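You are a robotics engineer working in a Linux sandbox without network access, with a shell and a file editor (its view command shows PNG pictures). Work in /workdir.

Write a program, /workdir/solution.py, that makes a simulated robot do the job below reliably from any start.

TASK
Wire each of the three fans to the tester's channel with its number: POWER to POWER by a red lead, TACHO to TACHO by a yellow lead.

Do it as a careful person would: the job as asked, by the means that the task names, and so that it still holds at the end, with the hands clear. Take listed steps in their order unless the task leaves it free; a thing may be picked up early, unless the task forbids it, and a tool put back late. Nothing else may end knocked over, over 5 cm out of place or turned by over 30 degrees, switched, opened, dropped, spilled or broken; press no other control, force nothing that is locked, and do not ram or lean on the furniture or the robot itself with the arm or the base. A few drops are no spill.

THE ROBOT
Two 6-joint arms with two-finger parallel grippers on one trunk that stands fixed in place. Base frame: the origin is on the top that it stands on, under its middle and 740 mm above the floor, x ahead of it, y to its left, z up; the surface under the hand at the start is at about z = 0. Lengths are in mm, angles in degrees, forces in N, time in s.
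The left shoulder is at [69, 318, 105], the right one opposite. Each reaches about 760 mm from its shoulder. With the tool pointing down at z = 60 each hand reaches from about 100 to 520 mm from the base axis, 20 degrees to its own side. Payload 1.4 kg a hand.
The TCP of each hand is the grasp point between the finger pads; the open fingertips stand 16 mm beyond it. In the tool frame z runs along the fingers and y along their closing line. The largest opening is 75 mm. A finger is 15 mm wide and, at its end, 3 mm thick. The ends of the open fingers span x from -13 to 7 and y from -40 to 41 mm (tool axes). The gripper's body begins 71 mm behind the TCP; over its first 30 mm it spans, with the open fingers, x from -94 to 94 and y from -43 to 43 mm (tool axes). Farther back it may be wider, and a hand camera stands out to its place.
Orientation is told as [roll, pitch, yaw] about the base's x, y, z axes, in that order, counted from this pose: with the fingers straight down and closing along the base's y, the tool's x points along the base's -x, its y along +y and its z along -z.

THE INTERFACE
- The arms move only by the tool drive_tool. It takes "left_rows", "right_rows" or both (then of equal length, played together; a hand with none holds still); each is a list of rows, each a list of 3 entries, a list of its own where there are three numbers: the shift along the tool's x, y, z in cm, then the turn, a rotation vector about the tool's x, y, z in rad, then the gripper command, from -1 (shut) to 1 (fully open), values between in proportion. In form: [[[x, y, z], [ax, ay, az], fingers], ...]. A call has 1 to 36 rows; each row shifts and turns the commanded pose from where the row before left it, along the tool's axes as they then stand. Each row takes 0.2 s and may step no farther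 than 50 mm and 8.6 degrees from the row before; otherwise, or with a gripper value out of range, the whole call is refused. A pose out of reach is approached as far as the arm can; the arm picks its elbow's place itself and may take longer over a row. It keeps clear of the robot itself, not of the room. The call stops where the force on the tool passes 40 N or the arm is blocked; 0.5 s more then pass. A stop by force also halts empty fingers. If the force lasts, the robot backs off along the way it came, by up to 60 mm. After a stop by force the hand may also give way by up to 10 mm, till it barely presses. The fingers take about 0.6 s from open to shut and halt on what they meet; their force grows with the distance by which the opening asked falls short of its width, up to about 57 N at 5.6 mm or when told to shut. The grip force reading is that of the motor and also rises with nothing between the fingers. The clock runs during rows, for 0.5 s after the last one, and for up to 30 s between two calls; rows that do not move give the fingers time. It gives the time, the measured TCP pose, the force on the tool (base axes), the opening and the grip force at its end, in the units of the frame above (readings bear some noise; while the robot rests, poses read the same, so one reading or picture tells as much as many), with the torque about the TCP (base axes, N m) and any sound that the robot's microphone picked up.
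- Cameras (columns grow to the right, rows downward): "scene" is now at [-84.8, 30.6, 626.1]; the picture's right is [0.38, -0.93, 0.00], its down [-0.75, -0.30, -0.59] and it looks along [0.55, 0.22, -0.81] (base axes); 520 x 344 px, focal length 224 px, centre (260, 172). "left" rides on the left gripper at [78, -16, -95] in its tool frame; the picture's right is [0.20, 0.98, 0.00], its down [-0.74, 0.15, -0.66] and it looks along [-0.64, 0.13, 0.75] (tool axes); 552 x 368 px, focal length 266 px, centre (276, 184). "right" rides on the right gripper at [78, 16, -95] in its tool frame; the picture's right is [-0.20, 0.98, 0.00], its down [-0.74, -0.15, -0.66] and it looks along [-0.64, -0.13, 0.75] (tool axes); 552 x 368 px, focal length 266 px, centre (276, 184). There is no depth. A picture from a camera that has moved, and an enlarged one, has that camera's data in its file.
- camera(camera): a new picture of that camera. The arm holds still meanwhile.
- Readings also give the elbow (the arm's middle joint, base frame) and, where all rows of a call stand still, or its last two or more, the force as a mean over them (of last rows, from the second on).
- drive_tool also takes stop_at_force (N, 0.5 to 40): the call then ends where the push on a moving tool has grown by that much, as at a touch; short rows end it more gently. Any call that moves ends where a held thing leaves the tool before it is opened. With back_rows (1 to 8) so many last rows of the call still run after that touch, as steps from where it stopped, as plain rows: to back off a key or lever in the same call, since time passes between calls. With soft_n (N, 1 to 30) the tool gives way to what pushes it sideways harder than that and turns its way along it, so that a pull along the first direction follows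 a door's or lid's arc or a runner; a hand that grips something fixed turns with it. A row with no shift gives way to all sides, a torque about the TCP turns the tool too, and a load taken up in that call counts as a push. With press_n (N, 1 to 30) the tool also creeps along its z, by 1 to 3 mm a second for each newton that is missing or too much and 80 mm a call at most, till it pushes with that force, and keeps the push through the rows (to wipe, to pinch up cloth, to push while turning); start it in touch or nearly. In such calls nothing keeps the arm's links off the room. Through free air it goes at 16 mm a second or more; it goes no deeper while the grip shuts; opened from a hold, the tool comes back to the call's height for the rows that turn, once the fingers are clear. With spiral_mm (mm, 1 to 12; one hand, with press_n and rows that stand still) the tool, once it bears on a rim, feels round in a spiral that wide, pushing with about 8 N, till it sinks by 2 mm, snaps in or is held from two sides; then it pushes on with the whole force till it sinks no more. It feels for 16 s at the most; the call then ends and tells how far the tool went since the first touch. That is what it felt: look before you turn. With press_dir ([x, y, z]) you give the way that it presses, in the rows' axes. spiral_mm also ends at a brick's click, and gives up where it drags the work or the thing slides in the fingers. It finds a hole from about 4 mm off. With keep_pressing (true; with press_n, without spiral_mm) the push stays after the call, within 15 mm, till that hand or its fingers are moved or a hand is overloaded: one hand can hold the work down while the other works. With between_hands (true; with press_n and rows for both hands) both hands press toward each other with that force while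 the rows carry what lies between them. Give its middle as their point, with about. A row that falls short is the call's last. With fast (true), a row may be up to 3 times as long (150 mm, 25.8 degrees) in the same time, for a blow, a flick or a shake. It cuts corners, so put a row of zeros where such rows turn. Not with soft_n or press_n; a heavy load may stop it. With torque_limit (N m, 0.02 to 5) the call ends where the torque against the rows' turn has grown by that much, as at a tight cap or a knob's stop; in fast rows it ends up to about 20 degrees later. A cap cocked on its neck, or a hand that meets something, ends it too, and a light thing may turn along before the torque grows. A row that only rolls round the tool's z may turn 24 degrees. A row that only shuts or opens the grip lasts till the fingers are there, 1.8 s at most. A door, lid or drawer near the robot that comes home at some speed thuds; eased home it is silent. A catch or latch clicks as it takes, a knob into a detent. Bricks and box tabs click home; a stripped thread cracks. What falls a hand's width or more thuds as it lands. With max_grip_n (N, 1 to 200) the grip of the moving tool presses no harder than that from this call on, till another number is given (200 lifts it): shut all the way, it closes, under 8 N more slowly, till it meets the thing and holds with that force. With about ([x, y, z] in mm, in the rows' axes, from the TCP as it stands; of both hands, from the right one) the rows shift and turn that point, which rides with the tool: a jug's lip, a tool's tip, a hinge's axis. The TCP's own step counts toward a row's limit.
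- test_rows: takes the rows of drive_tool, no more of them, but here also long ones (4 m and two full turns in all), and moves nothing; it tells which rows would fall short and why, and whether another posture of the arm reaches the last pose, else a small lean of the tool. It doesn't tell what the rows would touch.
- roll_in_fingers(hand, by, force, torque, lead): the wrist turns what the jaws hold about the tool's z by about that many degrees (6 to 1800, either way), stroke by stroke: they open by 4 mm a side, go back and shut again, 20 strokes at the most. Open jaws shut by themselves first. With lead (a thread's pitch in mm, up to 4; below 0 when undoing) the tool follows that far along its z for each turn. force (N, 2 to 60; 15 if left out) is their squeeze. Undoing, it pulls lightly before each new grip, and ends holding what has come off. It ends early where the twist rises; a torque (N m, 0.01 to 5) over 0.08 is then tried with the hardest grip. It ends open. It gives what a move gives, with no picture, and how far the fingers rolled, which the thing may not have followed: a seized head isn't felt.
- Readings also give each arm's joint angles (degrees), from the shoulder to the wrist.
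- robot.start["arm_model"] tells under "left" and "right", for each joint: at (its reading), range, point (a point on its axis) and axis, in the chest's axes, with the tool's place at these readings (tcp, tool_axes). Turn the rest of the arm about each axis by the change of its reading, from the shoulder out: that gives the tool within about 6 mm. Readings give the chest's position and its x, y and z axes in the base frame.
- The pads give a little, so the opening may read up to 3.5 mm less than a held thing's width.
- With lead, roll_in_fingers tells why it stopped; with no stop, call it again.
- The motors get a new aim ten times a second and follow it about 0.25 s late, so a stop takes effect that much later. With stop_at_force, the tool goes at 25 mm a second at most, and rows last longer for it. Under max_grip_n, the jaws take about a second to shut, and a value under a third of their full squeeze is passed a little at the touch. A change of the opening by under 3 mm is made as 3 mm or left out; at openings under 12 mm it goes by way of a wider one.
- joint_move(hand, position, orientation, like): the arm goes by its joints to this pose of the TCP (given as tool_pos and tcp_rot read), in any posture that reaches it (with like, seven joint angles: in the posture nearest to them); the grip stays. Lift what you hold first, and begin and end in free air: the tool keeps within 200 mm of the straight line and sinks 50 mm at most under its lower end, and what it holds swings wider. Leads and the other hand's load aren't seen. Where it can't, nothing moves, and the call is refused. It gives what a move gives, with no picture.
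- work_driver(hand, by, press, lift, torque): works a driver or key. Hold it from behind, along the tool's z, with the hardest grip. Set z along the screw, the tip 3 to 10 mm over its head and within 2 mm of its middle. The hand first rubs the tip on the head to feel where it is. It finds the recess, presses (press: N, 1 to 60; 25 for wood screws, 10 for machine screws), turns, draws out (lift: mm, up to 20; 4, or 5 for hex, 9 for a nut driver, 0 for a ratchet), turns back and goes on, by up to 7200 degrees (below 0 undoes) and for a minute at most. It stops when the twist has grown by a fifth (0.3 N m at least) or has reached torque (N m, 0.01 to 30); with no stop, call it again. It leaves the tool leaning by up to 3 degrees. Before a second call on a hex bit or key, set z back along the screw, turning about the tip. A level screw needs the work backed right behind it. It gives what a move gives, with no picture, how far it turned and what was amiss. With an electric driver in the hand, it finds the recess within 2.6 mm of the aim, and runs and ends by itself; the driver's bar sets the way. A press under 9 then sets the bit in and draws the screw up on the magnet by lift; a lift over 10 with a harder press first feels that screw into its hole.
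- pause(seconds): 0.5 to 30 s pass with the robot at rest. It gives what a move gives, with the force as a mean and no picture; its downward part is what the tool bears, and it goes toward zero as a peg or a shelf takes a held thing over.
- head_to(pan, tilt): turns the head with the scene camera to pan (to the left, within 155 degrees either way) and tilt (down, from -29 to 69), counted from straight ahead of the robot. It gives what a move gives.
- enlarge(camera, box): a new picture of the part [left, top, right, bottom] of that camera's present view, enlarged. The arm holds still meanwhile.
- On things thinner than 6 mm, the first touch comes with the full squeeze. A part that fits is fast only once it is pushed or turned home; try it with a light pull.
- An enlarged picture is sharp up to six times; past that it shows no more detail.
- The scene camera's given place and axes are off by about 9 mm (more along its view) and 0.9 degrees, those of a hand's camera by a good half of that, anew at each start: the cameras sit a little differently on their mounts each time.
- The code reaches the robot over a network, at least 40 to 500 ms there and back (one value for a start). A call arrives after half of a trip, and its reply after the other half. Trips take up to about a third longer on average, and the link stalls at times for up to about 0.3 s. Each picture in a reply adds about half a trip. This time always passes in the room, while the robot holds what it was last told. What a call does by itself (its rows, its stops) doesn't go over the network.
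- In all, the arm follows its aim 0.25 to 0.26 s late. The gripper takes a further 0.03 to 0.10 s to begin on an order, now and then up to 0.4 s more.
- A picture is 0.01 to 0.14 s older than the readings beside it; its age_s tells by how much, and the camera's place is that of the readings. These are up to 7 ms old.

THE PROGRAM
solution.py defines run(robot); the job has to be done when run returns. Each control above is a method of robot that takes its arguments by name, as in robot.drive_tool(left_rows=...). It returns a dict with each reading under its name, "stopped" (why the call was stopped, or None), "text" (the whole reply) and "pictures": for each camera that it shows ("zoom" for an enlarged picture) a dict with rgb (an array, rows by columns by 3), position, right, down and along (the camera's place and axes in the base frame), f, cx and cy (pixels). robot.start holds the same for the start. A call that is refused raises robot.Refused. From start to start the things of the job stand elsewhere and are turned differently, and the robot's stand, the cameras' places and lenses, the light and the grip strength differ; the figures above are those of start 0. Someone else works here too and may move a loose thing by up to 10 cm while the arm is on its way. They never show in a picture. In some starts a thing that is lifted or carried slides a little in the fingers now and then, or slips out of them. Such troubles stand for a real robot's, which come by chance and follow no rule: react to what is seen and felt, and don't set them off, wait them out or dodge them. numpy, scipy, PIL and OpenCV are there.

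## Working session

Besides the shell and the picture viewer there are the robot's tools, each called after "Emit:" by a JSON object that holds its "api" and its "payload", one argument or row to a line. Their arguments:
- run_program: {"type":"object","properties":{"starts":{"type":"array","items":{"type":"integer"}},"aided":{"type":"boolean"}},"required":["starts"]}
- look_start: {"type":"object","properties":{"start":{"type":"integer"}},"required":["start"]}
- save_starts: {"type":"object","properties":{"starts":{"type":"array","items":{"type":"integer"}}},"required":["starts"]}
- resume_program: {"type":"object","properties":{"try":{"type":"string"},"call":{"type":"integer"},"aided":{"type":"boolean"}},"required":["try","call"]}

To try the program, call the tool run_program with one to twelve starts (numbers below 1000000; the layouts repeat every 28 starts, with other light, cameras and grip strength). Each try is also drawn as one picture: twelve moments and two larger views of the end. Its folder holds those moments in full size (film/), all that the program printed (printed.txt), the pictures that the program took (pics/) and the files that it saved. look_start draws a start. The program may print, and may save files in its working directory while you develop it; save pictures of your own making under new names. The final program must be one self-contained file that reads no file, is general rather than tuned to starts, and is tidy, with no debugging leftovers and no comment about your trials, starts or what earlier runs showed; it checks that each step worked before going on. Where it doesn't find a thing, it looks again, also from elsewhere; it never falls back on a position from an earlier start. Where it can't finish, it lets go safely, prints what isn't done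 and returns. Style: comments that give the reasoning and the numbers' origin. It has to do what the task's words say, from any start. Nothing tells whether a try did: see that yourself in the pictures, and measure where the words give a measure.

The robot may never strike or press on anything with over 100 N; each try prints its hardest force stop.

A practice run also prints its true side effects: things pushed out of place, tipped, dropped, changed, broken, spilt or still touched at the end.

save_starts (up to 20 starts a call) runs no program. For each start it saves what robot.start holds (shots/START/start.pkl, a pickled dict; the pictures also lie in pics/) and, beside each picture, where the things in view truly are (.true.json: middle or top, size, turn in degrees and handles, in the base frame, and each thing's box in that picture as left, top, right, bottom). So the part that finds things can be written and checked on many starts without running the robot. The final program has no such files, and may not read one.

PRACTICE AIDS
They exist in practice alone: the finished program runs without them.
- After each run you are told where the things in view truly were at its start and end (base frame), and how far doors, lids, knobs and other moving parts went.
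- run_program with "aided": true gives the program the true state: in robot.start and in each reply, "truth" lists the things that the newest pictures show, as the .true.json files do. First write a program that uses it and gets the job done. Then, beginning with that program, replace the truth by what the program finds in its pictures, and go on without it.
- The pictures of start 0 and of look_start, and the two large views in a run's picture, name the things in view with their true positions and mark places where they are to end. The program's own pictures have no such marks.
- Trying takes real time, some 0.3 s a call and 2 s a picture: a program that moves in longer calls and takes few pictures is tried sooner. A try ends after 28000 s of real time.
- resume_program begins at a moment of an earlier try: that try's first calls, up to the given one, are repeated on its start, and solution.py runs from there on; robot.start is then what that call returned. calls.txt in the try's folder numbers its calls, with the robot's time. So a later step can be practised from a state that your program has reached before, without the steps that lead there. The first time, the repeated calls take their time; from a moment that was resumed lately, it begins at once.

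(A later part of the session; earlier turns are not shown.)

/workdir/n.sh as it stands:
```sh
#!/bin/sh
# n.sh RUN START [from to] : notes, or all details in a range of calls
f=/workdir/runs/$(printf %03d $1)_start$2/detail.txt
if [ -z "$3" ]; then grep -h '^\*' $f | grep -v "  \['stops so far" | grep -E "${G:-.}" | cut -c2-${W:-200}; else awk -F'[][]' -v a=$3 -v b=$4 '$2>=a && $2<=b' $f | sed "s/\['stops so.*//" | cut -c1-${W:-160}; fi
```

```bash
cd /workdir; W=200 ./n.sh 43 57 | grep -v EXC | head -400
```

```text
[17] survey 2 [r(-14,307,6)@-88q100, r(268,292,6)@-90q100, r(222,294,9)@-91q100, r(34,309,6)@-88q92, y(146,232,9)@-92q100, y(99,233,7)@-93q100]
[19] grasp r(-16,305,9)@-87q100 yaw 92 tilt/lean [-19.  -1.]
[28] draw out to [ 15. 243.   7.] 120 80
[47] push y 140.0 p0 70 tilt -7 [1. 1. 0.] [ 32. -13.  -7.] -> [-3. -0. 32.] 16
[65] insert ('fan', 2, 'red') yaw 0 tip [ 0.8  0.2 -2. ] 0.4 0 -> [  0.7   0.  -10.4] True
[79] survey 2 [r(60,232,6)@149q100, r(222,294,6)@-91q100, y(147,231,7)@-92q100, y(99,233,7)@-92q99]
[82] grasp r(56,233,8)@149q98 yaw -43 tilt/lean [-8.  1.]
[106] push y 140.0 p0 78 tilt -10 [1. 3. 0.] [ 36. -15.  -9.] -> [-3. -0. 26.] 25
[122] insert ('tester', 2, 'red') yaw 0 tip [ 0.4 -1.  -0.5] 0.1 0 -> [  0.6  -0.1 -10.1] True
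[129] grasp y(97,233,7)@-93q100 yaw 87 tilt/lean [-19.  -0.]
[138] draw out to [ 15. 326.   7.] 120 60
[156] push y 140.0 p0 70 tilt -7 [0. 3. 0.] [ 27. -10.  -6.] -> [-3. -0. 32.] 16
[172] insert ('fan', 1, 'yellow') yaw 20 tip [ 0.8 -0.3 -0.2] 0.2 0 -> [  0.8   0.4 -14.3] True
[176] drive l t353.3 [ 72. 209. 220.] yaw -87 tilt -15 F[1.9, -0.6, 1.1] w74.5   ['heard=pop, thud']
[180] survey 1 [r(268,291,6)@-90q100, r(220,292,6)@-90q100, y(65,242,7)@140q100]
[182] grasp y(66,243,7)@140q100 yaw -40 tilt/lean [-0. -1.]
[206] push y 140.0 p0 90 tilt -10 [-0.  3.  0.] [ 33. -15.  -8.] -> [-5. -0. 29.] 23
[220] insert ('tester', 1, 'yellow') yaw 0 tip [ 1.   0.1 -1.1] 0.4 0 -> [  2.7   0.3 -14.8] True
[241] inspect 4 f2r[inf inf] t2r[5.8 5. ] f1y[-0.1] t1y[-0.3]
[244] grasp r(219,295,9)@-90q100 yaw 88 tilt/lean [-10. -10.]
[253] draw out to [ 15. 378.   7.] 120 60
[273] push y 140.0 p0 83 tilt -10 [-2.  2.  1.] [ 46. -18. -11.] -> [ 0. -0. 32.] 23
[289] insert ('fan', 1, 'red') yaw -20 tip [-0.3  1.  -1.5] 0.5 0 -> [  1.4  -0.2 -10.7] True
[295] survey 1 [r(70,271,6)@128q100]
[297] grasp r(71,273,7)@128q99 yaw -64 tilt/lean [-10.  -1.]
[322] push y 140.0 p0 79 tilt -10 [-1.  6.  1.] [ 44. -11. -12.] -> [-0. -0. 29.] 29
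[338] insert ('tester', 1, 'red') yaw -30 tip [-0.3  0.2 -1. ] 0.1 0 -> [-0.1  0.  -9.6] True
[351] drive l t675.1 [-11.  28. 116.] yaw -0 tilt 18 F[0.5, 0.3, -2.0] w12.9   ['heard=pop']
[351] unplugged ('tester', 2, 'red') 12.9
[351] draw out to [ 75. 267.   7.] 105 108
[370] insert ('fan', 2, 'red') yaw 0 tip [ 0.   0.  -1.2] 0.3 0 -> [-0.1  0.  -9.6] True
[378] survey 1 [r(88,220,16)@100/s40r-23q92]
[380] grasp r(86,219,15)@101/s39r-24q92 yaw -81 tilt/lean [19. -3.]
[395] drive l t772.2 [55. -1. 41.] yaw 2 tilt 37 F[-7.2, 12.7, 9.3] w13.3   ['heard=pop']
[407] push y 0.0 p0 69 tilt -7 [-3.  8.  2.] [ 49.   5. -13.] -> [11.  0.  2.] 89
[421] push y 0.0 p0 89 tilt -10 [2. 8. 0.] [ 42. -14. -11.] -> [-3. -0. 17.] 42
[433] insert ('tester', 2, 'red') yaw 0 tip [ 0.7 -0.  -1. ] 0.1 0 -> [ 0.8  0.  -4.7] False
[433] rocking
[449] push y 0.0 p0 42 tilt -4 [-0. -0.  1.] [ 6.  1. -2.] -> [-3. -0. 17.] 42
[459] push y 0.0 p0 42 tilt -4 [-1. -0.  1.] [ 8. -0. -2.] -> [-3. -0. 17.] 41
[473] insert ('tester', 2, 'red') yaw 0 tip [ 0.7 -0.1 -1. ] 0.2 0 -> [ 0.8 -0.1 -4.6] False
[473] rocking
[478] hang free
[491] push y 0.0 p0 41 tilt -4 [-0. -0.  1.] [ 8.  0. -2.] -> [-3. -0. 17.] 42
[501] push y 0.0 p0 42 tilt -4 [-0.  0.  1.] [ 8. -1. -2.] -> [-3. -0. 17.] 41
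[524] insert ('tester', 2, 'red') yaw 0 tip [ 0.6 -0.2 -0.7] 0.3 0 -> [ 0.7 -0.2 -4.3] False
[524] rocking
[541] push y 0.0 p0 43 tilt -4 [-0.  0.  1.] [ 6. -1. -2.] -> [-3. -0. 17.] 40
[551] push y 0.0 p0 40 tilt -4 [-0.  0.  1.] [ 9. -1. -3.] -> [-3. -0. 17.] 41
[571] drive l t1094.5 [-15.  25.  59.] yaw 1 tilt 49 F[-1.3, 3.0, 0.6] w12.9 {'stop_at_force': 0.5} stopped in row 3 (left hand): the force on the tool changed by as much as was asked; the commanded 
[572] insert ('tester', 2, 'red') yaw 0 tip [-0.1 -0.1 -1.7] 0.2 0 -> [ 0.2 -0.2 -4.9] False
[572] rocking
[577] TROUBLE the plug doesn't go into POWER of channel 2
[581] lay r(20,215,7)@-150q0 pitch 42 cost 69
[602] inspect 3 f1y[0.2] t1y[1.7] f1r[0.6] t1r[inf inf] f2r[1.6]
[605] survey 1 [r(87,184,8)@-83q91, y(240,33,11)@-15q73, y(238,-227,7)@-84q81]
[612] grasp r(83,188,9)@-86q88 yaw 97 tilt/lean [-20.   5.]
[632] drive l t1224.2 [ 36. 137.  57.] yaw 0 tilt 16 F[-0.7, -1.6, -0.4] w1.7  stopped in row 4 (left hand): the held thing left the tool; the commanded pose is now the measured one 
[632] TROUBLE the arm was stopped
[649] drive l t1257.7 [133.  27. 107.] yaw -0 tilt 18 F[-1.7, -0.2, -0.6] w12.9   ['heard=pop']
[649] unplugged ('fan', 2, 'red') 12.9
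[649] draw out to [-37. 203.   7.] 135 133
[668] insert ('fan', 2, 'red') yaw -10 tip [-0.1 -0.  -0.9] 0.2 0 -> [ 0.6 -0.1 -9.8] True
[673] survey 1 [r(51,179,8)@-71q100, r(23,45,52)@100q86]
[676] grasp r(50,179,9)@-70/s0r-10q100 yaw 105 tilt/lean [-27. -10.]
[702] push y 140.0 p0 62 tilt -4 [ 2.  4. -0.] [ 39. -16.  -9.] -> [-2. -0. 30.] 34
[716] insert ('tester', 2, 'red') yaw 10 tip [ 0.1  0.4 -0.9] 0.1 0 -> [ 1.3  0.5 -9.9] True
[725] survey 2 [r(139,-265,6)@111q100, r(94,-281,5)@110q100, y(238,-225,7)@85q84, y(190,-221,8)@85q100, y(-27,-262,7)@79q100, y(-74,-253,7)@80q100]
[727] grasp y(-78,-255,11)@78q100 yaw -101 tilt/lean [-10.   9.]
[736] draw out to [ -21. -218.    7.] -130 126
[752] push y -140.0 p0 83 tilt -10 [ 2.  4. -0.] [18. -4. -5.] -> [-4. -0. 32.] 11
[768] drive l t1519.7 [130. -25.  78.] yaw -1 tilt 13 F[0.3, -0.1, 0.3] w12.9 {'stop_at_force': 0.5} stopped in row 2 (left hand): the force on the tool changed by as much as was asked; the commanded
[769] insert ('fan', 2, 'yellow') yaw 0 tip [ 0.6 -0.7 -0.5] 0.2 0 -> [  1.4  -0.  -11.1] False
[769] rocking
[771] drive l t1527.7 [131. -25.  74.] yaw -2 tilt 15 F[-1.5, 0.9, 1.0] w12.9 {'stop_at_force': 0.5} stopped in row 2 (left hand): the force on the tool changed by as much as was asked; the commanded
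[778] inspect 1 f2y[0.7]
[786] survey 2 [r(95,-283,6)@112q100, r(140,-266,6)@111q100, y(35,-193,8)@-138q93, y(191,-222,8)@85q100, y(238,-225,8)@85q100]
[788] grasp y(34,-190,8)@-137q86 yaw 43 tilt/lean [ 1. -2.]
[811] push y -140.0 p0 70 tilt -7 [ 2.  4. -0.] [26. -9. -6.] -> [-2. -0. 23.] 15
[827] insert ('tester', 2, 'yellow') yaw 0 tip [ 0.7  0.2 -2.7] 0.3 0 -> [  0.8   0.2 -11.1] False
[827] rocking
[829] drive l t1638.1 [ -6. -25.  68.] yaw -1 tilt 16 F[-3.4, 1.2, 0.2] w12.9 {'stop_at_force': 0.5} stopped in row 3 (left hand): the force on the tool changed by as much as was asked; the commanded
[848] insert ('tester', 2, 'yellow') yaw 0 tip [ 0.7  0.2 -2. ] 0.3 0 -> [  0.6   0.1 -11.2] False
[848] rocking
[850] drive l t1666.1 [ -6. -25.  68.] yaw -2 tilt 18 F[1.0, -0.2, 3.8] w12.9 {'stop_at_force': 0.5} stopped in row 3 (left hand): the force on the tool changed by as much as was asked; the commanded
[854] hang free
[879] insert ('tester', 2, 'yellow') yaw 0 tip [ 0.6 -0.  -0.2] 0.4 0 -> [  0.3   0.  -11.4] False
[879] rocking
[881] drive l t1712.0 [ -7. -25.  66.] yaw -1 tilt 19 F[-1.7, 0.7, 2.3] w12.9 {'stop_at_force': 0.5} stopped in row 3 (left hand): the force on the tool changed by as much as was asked; the commanded
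[888] inspect 1 t2y[0.8]
[891] grasp r(96,-284,13)@110q100 yaw -71 tilt/lean [11.  9.]
[900] draw out to [ -37. -286.    7.] -135 67
[916] push y -140.0 p0 102 tilt -10 [1. 4. 0.] [19. -5. -4.] -> [-3. -0. 31.] 23
[932] insert ('fan', 3, 'red') yaw 0 tip [ 0.9 -0.5  0.1] 0.3 0 -> [  0.8   0.3 -10. ] True
[942] survey 1 [r(40,-216,6)@-158q100, y(191,-222,8)@86q100, y(239,-225,8)@86q100]
[944] grasp r(37,-218,8)@-158q100 yaw 22 tilt/lean [-0.  0.]
[969] push y -140.0 p0 90 tilt -10 [ 2.  4. -0.] [ 30. -16.  -7.] -> [-3. -0. 26.] 30
[983] insert ('tester', 3, 'red') yaw 0 tip [ 0.3  0.2 -1.3] 0.3 0 -> [ 0.4  0.2 -9.7] True
[986] tow right [36, 6]
[1007] cord [ 181. -281.    2.] yaw -79 tilt/lean [-20.   0.] 3.1
[1007] draw out to [ -52. -322.    7.] -140 7
[1022] survey 1 [y(-5,-196,8)@-132q92, y(80,-166,7)@-65q88]
[1024] grasp y(-6,-196,16)@-136/s28r11q92 yaw 48 tilt/lean [9. 9.]
[1033] draw out to [ -52. -322.    7.] -140 67
[1049] push y -140.0 p0 70 tilt -7 [2. 4. 1.] [20.  1. -6.] -> [-2. -0. 24.] 19
[1071] drive l t2114.7 [ 129. -165.   80.] yaw 19 tilt 19 F[-4.8, 4.6, -1.1] w12.9 {'stop_at_force': 0.5} stopped in row 3 (left hand): the force on the tool changed by as much as was asked; the comm
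[1072] insert ('fan', 3, 'yellow') yaw 20 tip [ 0.3 -2.2 -0.8] 0.3 0 -> [-1.7 -0.5 -0.6] False
[1072] rocking
[1074] drive l t2122.6 [ 132. -162.   66.] yaw 18 tilt 21 F[0.4, -1.3, -0.7] w13.3 {'stop_at_force': 0.5} stopped in row 2 (left hand): the force on the tool changed by as much as was asked; the comm
[1081] inspect 1 f3y[0.9]
[1084] survey 1 [y(-4,-239,8)@-132q98]
[1086] grasp y(1,-239,13)@-133/s-1r25q92 yaw 61 tilt/lean [-8. 15.]
[1109] push y -140.0 p0 81 tilt -10 [1. 3. 1.] [15.  0. -5.] -> [-3. -0. 27.] 19
[1125] insert ('tester', 3, 'yellow') yaw 20 tip [ 0.  -0.6 -1.1] 0.2 0 -> [  0.7   0.5 -14.3] True
[1145] survey 6 []
[1145] TROUBLE can't find a loose end of the red lead
[1165] survey 6 []
[1165] TROUBLE can't find a loose end of the red lead
[1177] drive l t2347.1 [135. 166. 111.] yaw -20 tilt 19 F[0.6, 0.6, -0.9] w13.3   ['heard=pop']
[1177] unplugged ('fan', 1, 'red') 13.3
[1177] draw out to [-37. 338.   7.] 135 65
[1196] insert ('fan', 1, 'red') yaw 0 tip [ 0.8  0.8 -1.1] 0.4 0 -> [  0.6   0.4 -10.3] True
[1203] survey 1 [r(25,270,14)@-138/s-26r-15q92]
[1206] grasp r(28,271,17)@-138/s-26r-16q92 yaw 45 tilt/lean [-17. -15.]
[1232] drive l t2475.4 [ 46. 140.  70.] yaw 0 tilt 1 F[-0.1, 0.0, -0.1] w0.3  stopped in row 16 (left hand): the held thing left the tool; the commanded pose is now the measured one 
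[1232] TROUBLE the arm was stopped
[1241] survey 2 [r(45,136,9)@-121q83]
[1243] grasp r(43,137,10)@-131/s-20r0q80 yaw 37 tilt/lean [-16. -22.]
[1262] drive l t2541.2 [ 38. 142.  49.] yaw 0 tilt -3 F[-0.2, -0.3, -1.7] w0.0  stopped in row 8 (left hand): the held thing left the tool; the commanded pose is now the measured one 
[1262] TROUBLE the arm was stopped
[1275] drive l t2564.1 [135. 160. 115.] yaw -0 tilt 19 F[-0.5, -0.3, -0.9] w12.9   ['heard=pop']
[1275] unplugged ('fan', 1, 'red') 12.9
[1275] draw out to [ 75. 402.   7.] 105 117
[1294] insert ('fan', 1, 'red') yaw -20 tip [ 0.9 -0.3 -0.6] 0.2 0 -> [  0.5  -0.2 -10.1] True
[1299] survey 1 [r(52,288,6)@157q100]
[1301] grasp r(54,289,6)@158q98 yaw -22 tilt/lean [-0. -1.]
[1309] TROUBLE missed the red plug
[1314] survey 1 [r(59,290,6)@109q91]
[1316] grasp r(57,291,11)@113/s-21r-0q92 yaw -69 tilt/lean [-11.   9.]
[1337] drive l t2690.7 [ 32. 141.  50.] yaw 0 tilt -7 F[-1.0, -0.5, 0.1] w0.0  stopped in row 9 (left hand): the held thing left the tool; the commanded pose is now the measured one 
[1337] TROUBLE the arm was stopped
[1350] drive l t2711.8 [134. 164. 112.] yaw -20 tilt 19 F[0.2, -1.0, -1.1] w13.3   ['heard=pop']
[1350] unplugged ('fan', 1, 'red') 13.3
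[1350] draw out to [ 15. 378.   7.] 120 120
[1371] insert ('fan', 1, 'red') yaw -20 tip [-0.  -0.  -1.1] 0.5 0 -> [ 0.2 -0.  -9.5] True
[1377] survey 1 [r(30,264,9)@118/s-0r-31q92]
[1379] grasp r(29,266,11)@118/s-1r-30q92 yaw -77 tilt/lean [ -6. -20.]
```

```bash
cd /workdir/dev; wc -l p*.py; cat p5_job.py
```

```text
   116 p0_head.py
   478 p1_vision.py
   418 p2_arm.py
   185 p3_look.py
   501 p4_skills.py
   334 p5_job.py
  2032 total


# ---------------------------------------------------------------------------------------------------------------------
# The job
# ---------------------------------------------------------------------------------------------------------------------

def unlike_a_lead(a, b):
    """0 for two plugs that lie as those of an untouched lead do: in a U, side by side and 48 mm apart."""
    gap = a.p - b.p
    return abs(np.linalg.norm(gap) - 48) / 5 + np.linalg.norm(a.axis - b.axis) * 6 + abs(gap @ a.axis) / 5


def pair_up(plugs, limit=8):
    pairs = []
    for a, b in sorted(itertools.combinations(plugs, 2), key=lambda pair: unlike_a_lead(*pair)):
        if a.colour == b.colour and unlike_a_lead(a, b) < limit and not any(a in pair or b in pair for pair in pairs):
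            pairs.append((a, b))
    return pairs


def recognise(leads, plugs):
    """Which of the plugs belong to these leads? Returns the ends of each as they lie now, and the plugs left over.

    An end may have been shoved a little by a passing cord, or be out of sight; or someone has moved the whole lead.
    """
    def change(old, new):
        return 7 if new is None else np.linalg.norm(old.p - new.p) / 10 + 2 * np.linalg.norm(old.axis - new.axis)

    def cost(ends, now):
        shoved = sum(map(change, ends, now))
        moved = 3 + unlike_a_lead(*now) + shoved / 10 if len(now) == 2 and None not in now else np.inf
        return min(shoved, moved)

    found, rest = [], list(plugs)
    for lead in leads:
        near = [plug for plug in rest if plug.colour == lead.colour and np.linalg.norm(plug.p - lead.ends[0].p) < 200]
        now = min(itertools.permutations(near + [None] * 2, len(lead.ends)), key=lambda now: cost(lead.ends, now))
        found.append([new or old for old, new in zip(lead.ends, now)])
        rest = [plug for plug in rest if plug not in now]
    return found, rest


class Missing(Trouble):
    """No part of a lead was found."""


class Lead:
    """One of the six connections. Only one lead is in work at a time, so that no two ends can be mixed up."""

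    def __init__(self, channel, colour):
        self.channel, self.colour = channel, colour
        self.jacks = [(row, channel, colour) for row in ("fan", "tester")]
        self.side = np.sign(JACKS[self.jacks[0]][1])  # where its loose end is kept
        self.ends = []  # its plugs, while it waits untouched
        self.last_seen = []  # where to look first for a plug that has been handled
        self.drawn = []  # the directions in which it has been drawn out


class Job:
    def __init__(self, robot):
        self.rig = Rig(robot)
        self.leads = [Lead(channel, colour) for channel in (1, 2, 3) for colour in PIN]
        self.waiting = []  # leads that have been found, in the order in which they are to be wired
        self.unseen = []  # jacks whose plugs have snapped in, but couldn't be inspected
        self.arm = None  # the one nearer to the station: it reaches all jacks, and does all but fetch a far lead
        self.active = None  # the one that isn't parked

    def begin(self):
        """Raise both hands, and find the station; the head looks round if it isn't in view."""
        rig = self.rig
        picture = rig.robot.start["pictures"]["scene"]
        for arm in rig.arms.values():
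            arm.through([arm.joints - [0, 15, 0, 0, 0, 0]])
        for pan in (0, 35, -35, 70, -70, None):
            rig.station = find_station(View(picture, picture_pose(picture)))
            if rig.station:
                break
            if pan is None:
                raise Trouble("can't find the tester and the fans")
            rig.call("head_to", pan=pan, tilt=55)
            picture = rig.call("camera", camera="scene")["pictures"]["scene"]
        self.arm, self.active = sorted(rig.arms.values(), key=lambda arm: np.linalg.norm(arm.base))

    def use(self, arm):
        """Park the other arm. At its first use, an arm finds its camera's place, and its own by a look at the jacks."""
        if self.active is not arm:
            self.active.fold()
            self.active = arm
        if not arm.sightings:
            arm.calibrate()
            discs, tried = np.array(list(JACKS.values())) + 10 * Z, []
            while not arm.sightings:
                if len(tried) >= 4:
                    raise Trouble("the hand's camera can't make out the jacks")
                go_and_look(arm, discs, np.ones(len(discs)), tried)

    # ----- How things stand

    def empty(self, lead):
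        """Its jacks that have no plug fully home."""
        return [jack for jack in lead.jacks if jack not in self.rig.seated or jack in self.rig.proud]

    def anchor(self, lead):
        return next((JACKS[jack] for jack in lead.jacks if jack in self.rig.seated), None)

    @property
    def spares(self):
        return [plug for lead in self.waiting for plug in lead.ends]

    @property
    def out_of_time(self):
        return self.rig.reply["clock"] > 7000  # several times what the whole job takes

    # ----- Finding the leads

    def share_out(self, side):
        """Find the leads on one side of the station, and give each a channel of that side or the middle one."""
        untouched = sorted((lead for lead in self.leads if len(self.empty(lead)) == 2),
                           key=lambda lead: side * lead.channel)
        if not untouched:
            return

        def own(plugs):
            return [plug for plug in plugs if plug.p[1] * side > 0]

        def enough(plugs, views):  # half of the six leads lie on each side
            return views >= 2 and len(pair_up(own(plugs))) >= min(len(untouched), 3)

        points = places((-150, 110), (400, 400)) * [1, side, 1]
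        plugs = own(survey(self.arm, points, 1.0 * (points[:, 2] < 10), PIN, enough))
        stock = pair_up(plugs, 30)
        stock += [(plug,) for plug in plugs if plug.quality > 0.8 and not any(plug in pair for pair in stock)]
        for colour in PIN:
            found = sorted((ends for ends in stock if ends[0].colour == colour), key=lambda ends: -ends[0].p[0])
            for lead, ends in zip((lead for lead in untouched if lead.colour == colour), found):
                lead.ends, lead.side = list(ends), np.sign(2 - lead.channel) or side
                self.waiting.append(lead)
        self.waiting.sort(key=lambda lead: abs(JACKS[lead.jacks[0]][1]))

    def find_loose(self, lead):
        """The loose plugs of the lead in work: those of its colour that no waiting lead accounts for."""
        anchor, side = self.anchor(lead), lead.side
        centre = np.array([100, side * 260]) if anchor is None else anchor[:2]
        # Where to look: within a cord's length, rather on its own side, rather on the mat, and first where it was.
        points = places((-220, -420), (420, 420))
        weights = 0.01 + ((np.linalg.norm(points[:, :2] - centre, axis=1) < 330)
                          * np.where(points[:, 1] * side > 60, 1, 0.1) * np.where(points[:, 2] < 20, 1, 0.3))
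        for plug in lead.last_seen:
            weights += 20 * (np.linalg.norm(points - plug.p, axis=1) < 50)

        def loose(plugs):
            rest = [plug for plug in recognise(self.waiting, plugs)[1] if plug.colour == lead.colour]
            twins = [] if anchor is None else sum(pair_up(rest, 5), ())  # an untouched lead that isn't on the list
            return [plug for plug in rest
                    if plug not in twins and np.linalg.norm(plug.p[:2] - centre) < 370 and plug.p[1] * side > -170]

        least = 2 if any(other.colour == lead.colour for other in self.waiting) else 1  # a second view, against mix-ups
        plugs = survey(self.arm, points, weights, [lead.colour], lambda plugs, views: views >= least and loose(plugs))
        found = loose(plugs)
        for other, ends in zip(self.waiting, recognise(self.waiting, plugs)[0]):
            other.ends = ends
        if not found:
            raise (Missing if anchor is None else Trouble)(f"can't find a loose end of the {lead.colour} lead")
        if anchor is None:
            return found
        return [min(found, key=lambda plug: np.linalg.norm(plug.p - [30, side * 260, 0]) / 500 - plug.quality)]

    # ----- Getting a plug into the hand

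    def others(self, plug, ends):
        return self.spares + [end for end in ends if end is not plug]

    def easiest(self, ends):
        """The end with the cheapest grip, and that cost."""
        costs = [plan_grasp(self.arm, plug, self.others(plug, ends))[0] + plug.p[0] / 50 for plug in ends]
        return ends[int(np.argmin(costs))], min(costs)

    def tow(self, lead, ends):
        """Fetch the lead by its cord, with either arm. Returns whether that was possible."""
        plans = {arm: plan_tow(arm, ends) for arm in self.rig.arms.values()}
        arm = min(plans, key=lambda arm: plans[arm][0] + 15 * (arm is not self.arm))
        _, point, axes = plans[arm]
        note("tow", arm.side, [round(min(p[0], 999)) for p in plans.values()])
        if point is None:
            return False
        self.use(arm)
        take_cord(arm, lead.colour, point, axes)
        lead.last_seen = []
        draw_out(arm, self.arm, lead, self.spares)
        put_down(arm, lead.side)
        self.use(self.arm)
        return True

    def take(self, lead, another_way):
        """Get one of the lead's plugs into the hand: a loose one, or else one out of its jack, to begin anew.

        another_way breaks a run of failures: a free lead is then moved first, and a plugged one is taken out.
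        """
        arm, proud, ends, lead.ends = self.arm, self.rig.proud, lead.ends, []
        plugged = sorted((jack for jack in lead.jacks if jack in self.rig.seated), key=lambda jack: jack not in proud)
        if not plugged or not (another_way or plugged[0] in proud):
            lead.last_seen = ends = ends or self.find_loose(lead)
            plug, cost = self.easiest(ends)
            if not plugged and (cost > 85 or another_way) and self.tow(lead, ends):  # 85: cramped, and needs a regrip
                lead.last_seen = ends = self.find_loose(lead)
                plug, cost = self.easiest(ends)
            if not plugged or cost < np.inf:
                pick(arm, plug, self.others(plug, ends))
                lead.last_seen = []
                if not plugged:
                    self.hang_free(lead)
                return
        unplug(arm, plugged[0])
        self.hang_free(lead)
        if another_way and len(plugged) == 2:
            self.lay_down(lead)
            unplug(arm, plugged[1])
            self.hang_free(lead)

    def hang_free(self, lead):
        """Lift the held end till the cord hangs clear of everything, which undoes its loops and snags."""
        arm, anchor, lead.last_seen = self.arm, self.anchor(lead), []
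        if anchor is None:
            draw_out(arm, arm, lead, self.spares)
        else:
            note("hang free")
            arm.travel(aloft(arm, anchor, 330), 0.6)
        measure_hold(arm, lead.colour, 3)
        if anchor is None and pitch_of(arm.held) <= UPRIGHT:  # come down by the wall anyway, to lay the free end flat
            arm.travel(at(FINGERTIP, wall_site(arm, lead.side) + [25, 0, 85], 20), 0.6)

    def lay_down(self, lead):
        lead.last_seen = [lay_down(self.active, lead.colour, lead.side, self.anchor(lead), self.spares)]

    def let_go(self, lead):
        """After a setback: set down what the hand holds, as gently as can still be done, and open it."""
        arm = self.active
        with contextlib.suppress(*SETBACKS):
            if arm.holds(1):
                arm.grip(0, force=30)
            arm.travel(arm.here.shifted(30 * Z), 0.5)
            if arm.held and arm.holds(9):
                self.lay_down(lead)
        with contextlib.suppress(*SETBACKS):
            if arm.holds(1):
                put_down(arm, lead.side)
        arm.held = None
        arm.grip(PICK_OPENING)

    # ----- Wiring

    def seat(self, lead):
        """Put the held plug into the lead's next jack, or lay it down for a better grip. Returns whether it is home."""
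        arm, jack = self.arm, self.empty(lead)[0]
        for attempt, sidestep in enumerate((0, 0, -20, 20)):
            for _ in range(2):
                if UPRIGHT < pitch_of(arm.held) < 110:
                    stand_up(arm, lead.colour, lead.side)
            yaw = plan_insertion(arm, jack)
            if yaw is None:
                self.lay_down(lead)
                return False
            if insert(arm, jack, yaw, sidestep * lead.side):
                return jack not in self.empty(lead)
            if not measure_hold(arm, lead.colour, 15) or attempt == 1:  # its own cord may be in the way
                self.hang_free(lead)
        raise Trouble(f"the plug doesn't go into {name_of(jack)}")

    def wire(self, lead):
        """Plug both ends in; after seven failures in a row the lead is left for the next round."""
        failures = 0
        for _ in range(14):
            if not self.empty(lead) or failures >= 7 or self.out_of_time:
                break
            try:
                self.use(self.arm)
                self.take(lead, another_way=failures % 3 == 2)
                failures = 0 if self.seat(lead) else failures + 1
            except SETBACKS as trouble:
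                note("TROUBLE", trouble)
                note("EXC", "" if isinstance(trouble, Trouble) else __import__("traceback").format_exc())
                print(f"{lead.colour} lead {lead.channel}: {trouble}")
                snapshot(self.active, [60, lead.side * 130, 30], 650)
                failures += 4 if isinstance(trouble, Missing) else 1
                self.let_go(lead)
            if self.rig.pops:
                self.inspect()

    def inspect(self):
        self.unseen = list(self.rig.seated)
        self.use(self.arm)
        self.rig.pops = 0
        self.unseen = verify(self.arm, self.unseen)

    def work_on(self, side):
        self.use(self.arm)
        self.waiting = []
        self.share_out(side)
        while self.waiting:
            self.wire(self.waiting.pop(0))
        for lead in self.leads:  # those that are half done, or have a plug standing proud
            if self.anchor(lead) is not None:
                self.wire(lead)

    def do(self):
        """Both sides, an inspection, and the hand drawn clear; again while something is amiss."""
        self.begin()
        for _ in range(4):
            smooth = True
            for step in (lambda: self.work_on(1), lambda: self.work_on(-1), self.inspect, lambda: self.active.fold()):
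                try:
                    step()
                except SETBACKS as trouble:
                    smooth = False
                    note("TROUBLE outside", trouble)
                    note("EXC", "" if isinstance(trouble, Trouble) else __import__("traceback").format_exc())
                    print(trouble)
            if self.out_of_time or (smooth and not self.rig.pops and not any(map(self.empty, self.leads))):
                break

    def report(self):
        empty = [jack for lead in self.leads for jack in self.empty(lead)]
        print("Not done: " + ", ".join(map(name_of, empty)) if empty else "All twelve plugs have snapped home.")
        if self.unseen:
            print("Couldn't be inspected: " + ", ".join(map(name_of, self.unseen)))


def run(robot):
    job = Job(robot)
    try:
        job.do()
    except SETBACKS as trouble:
        print(trouble)
    job.report()
```

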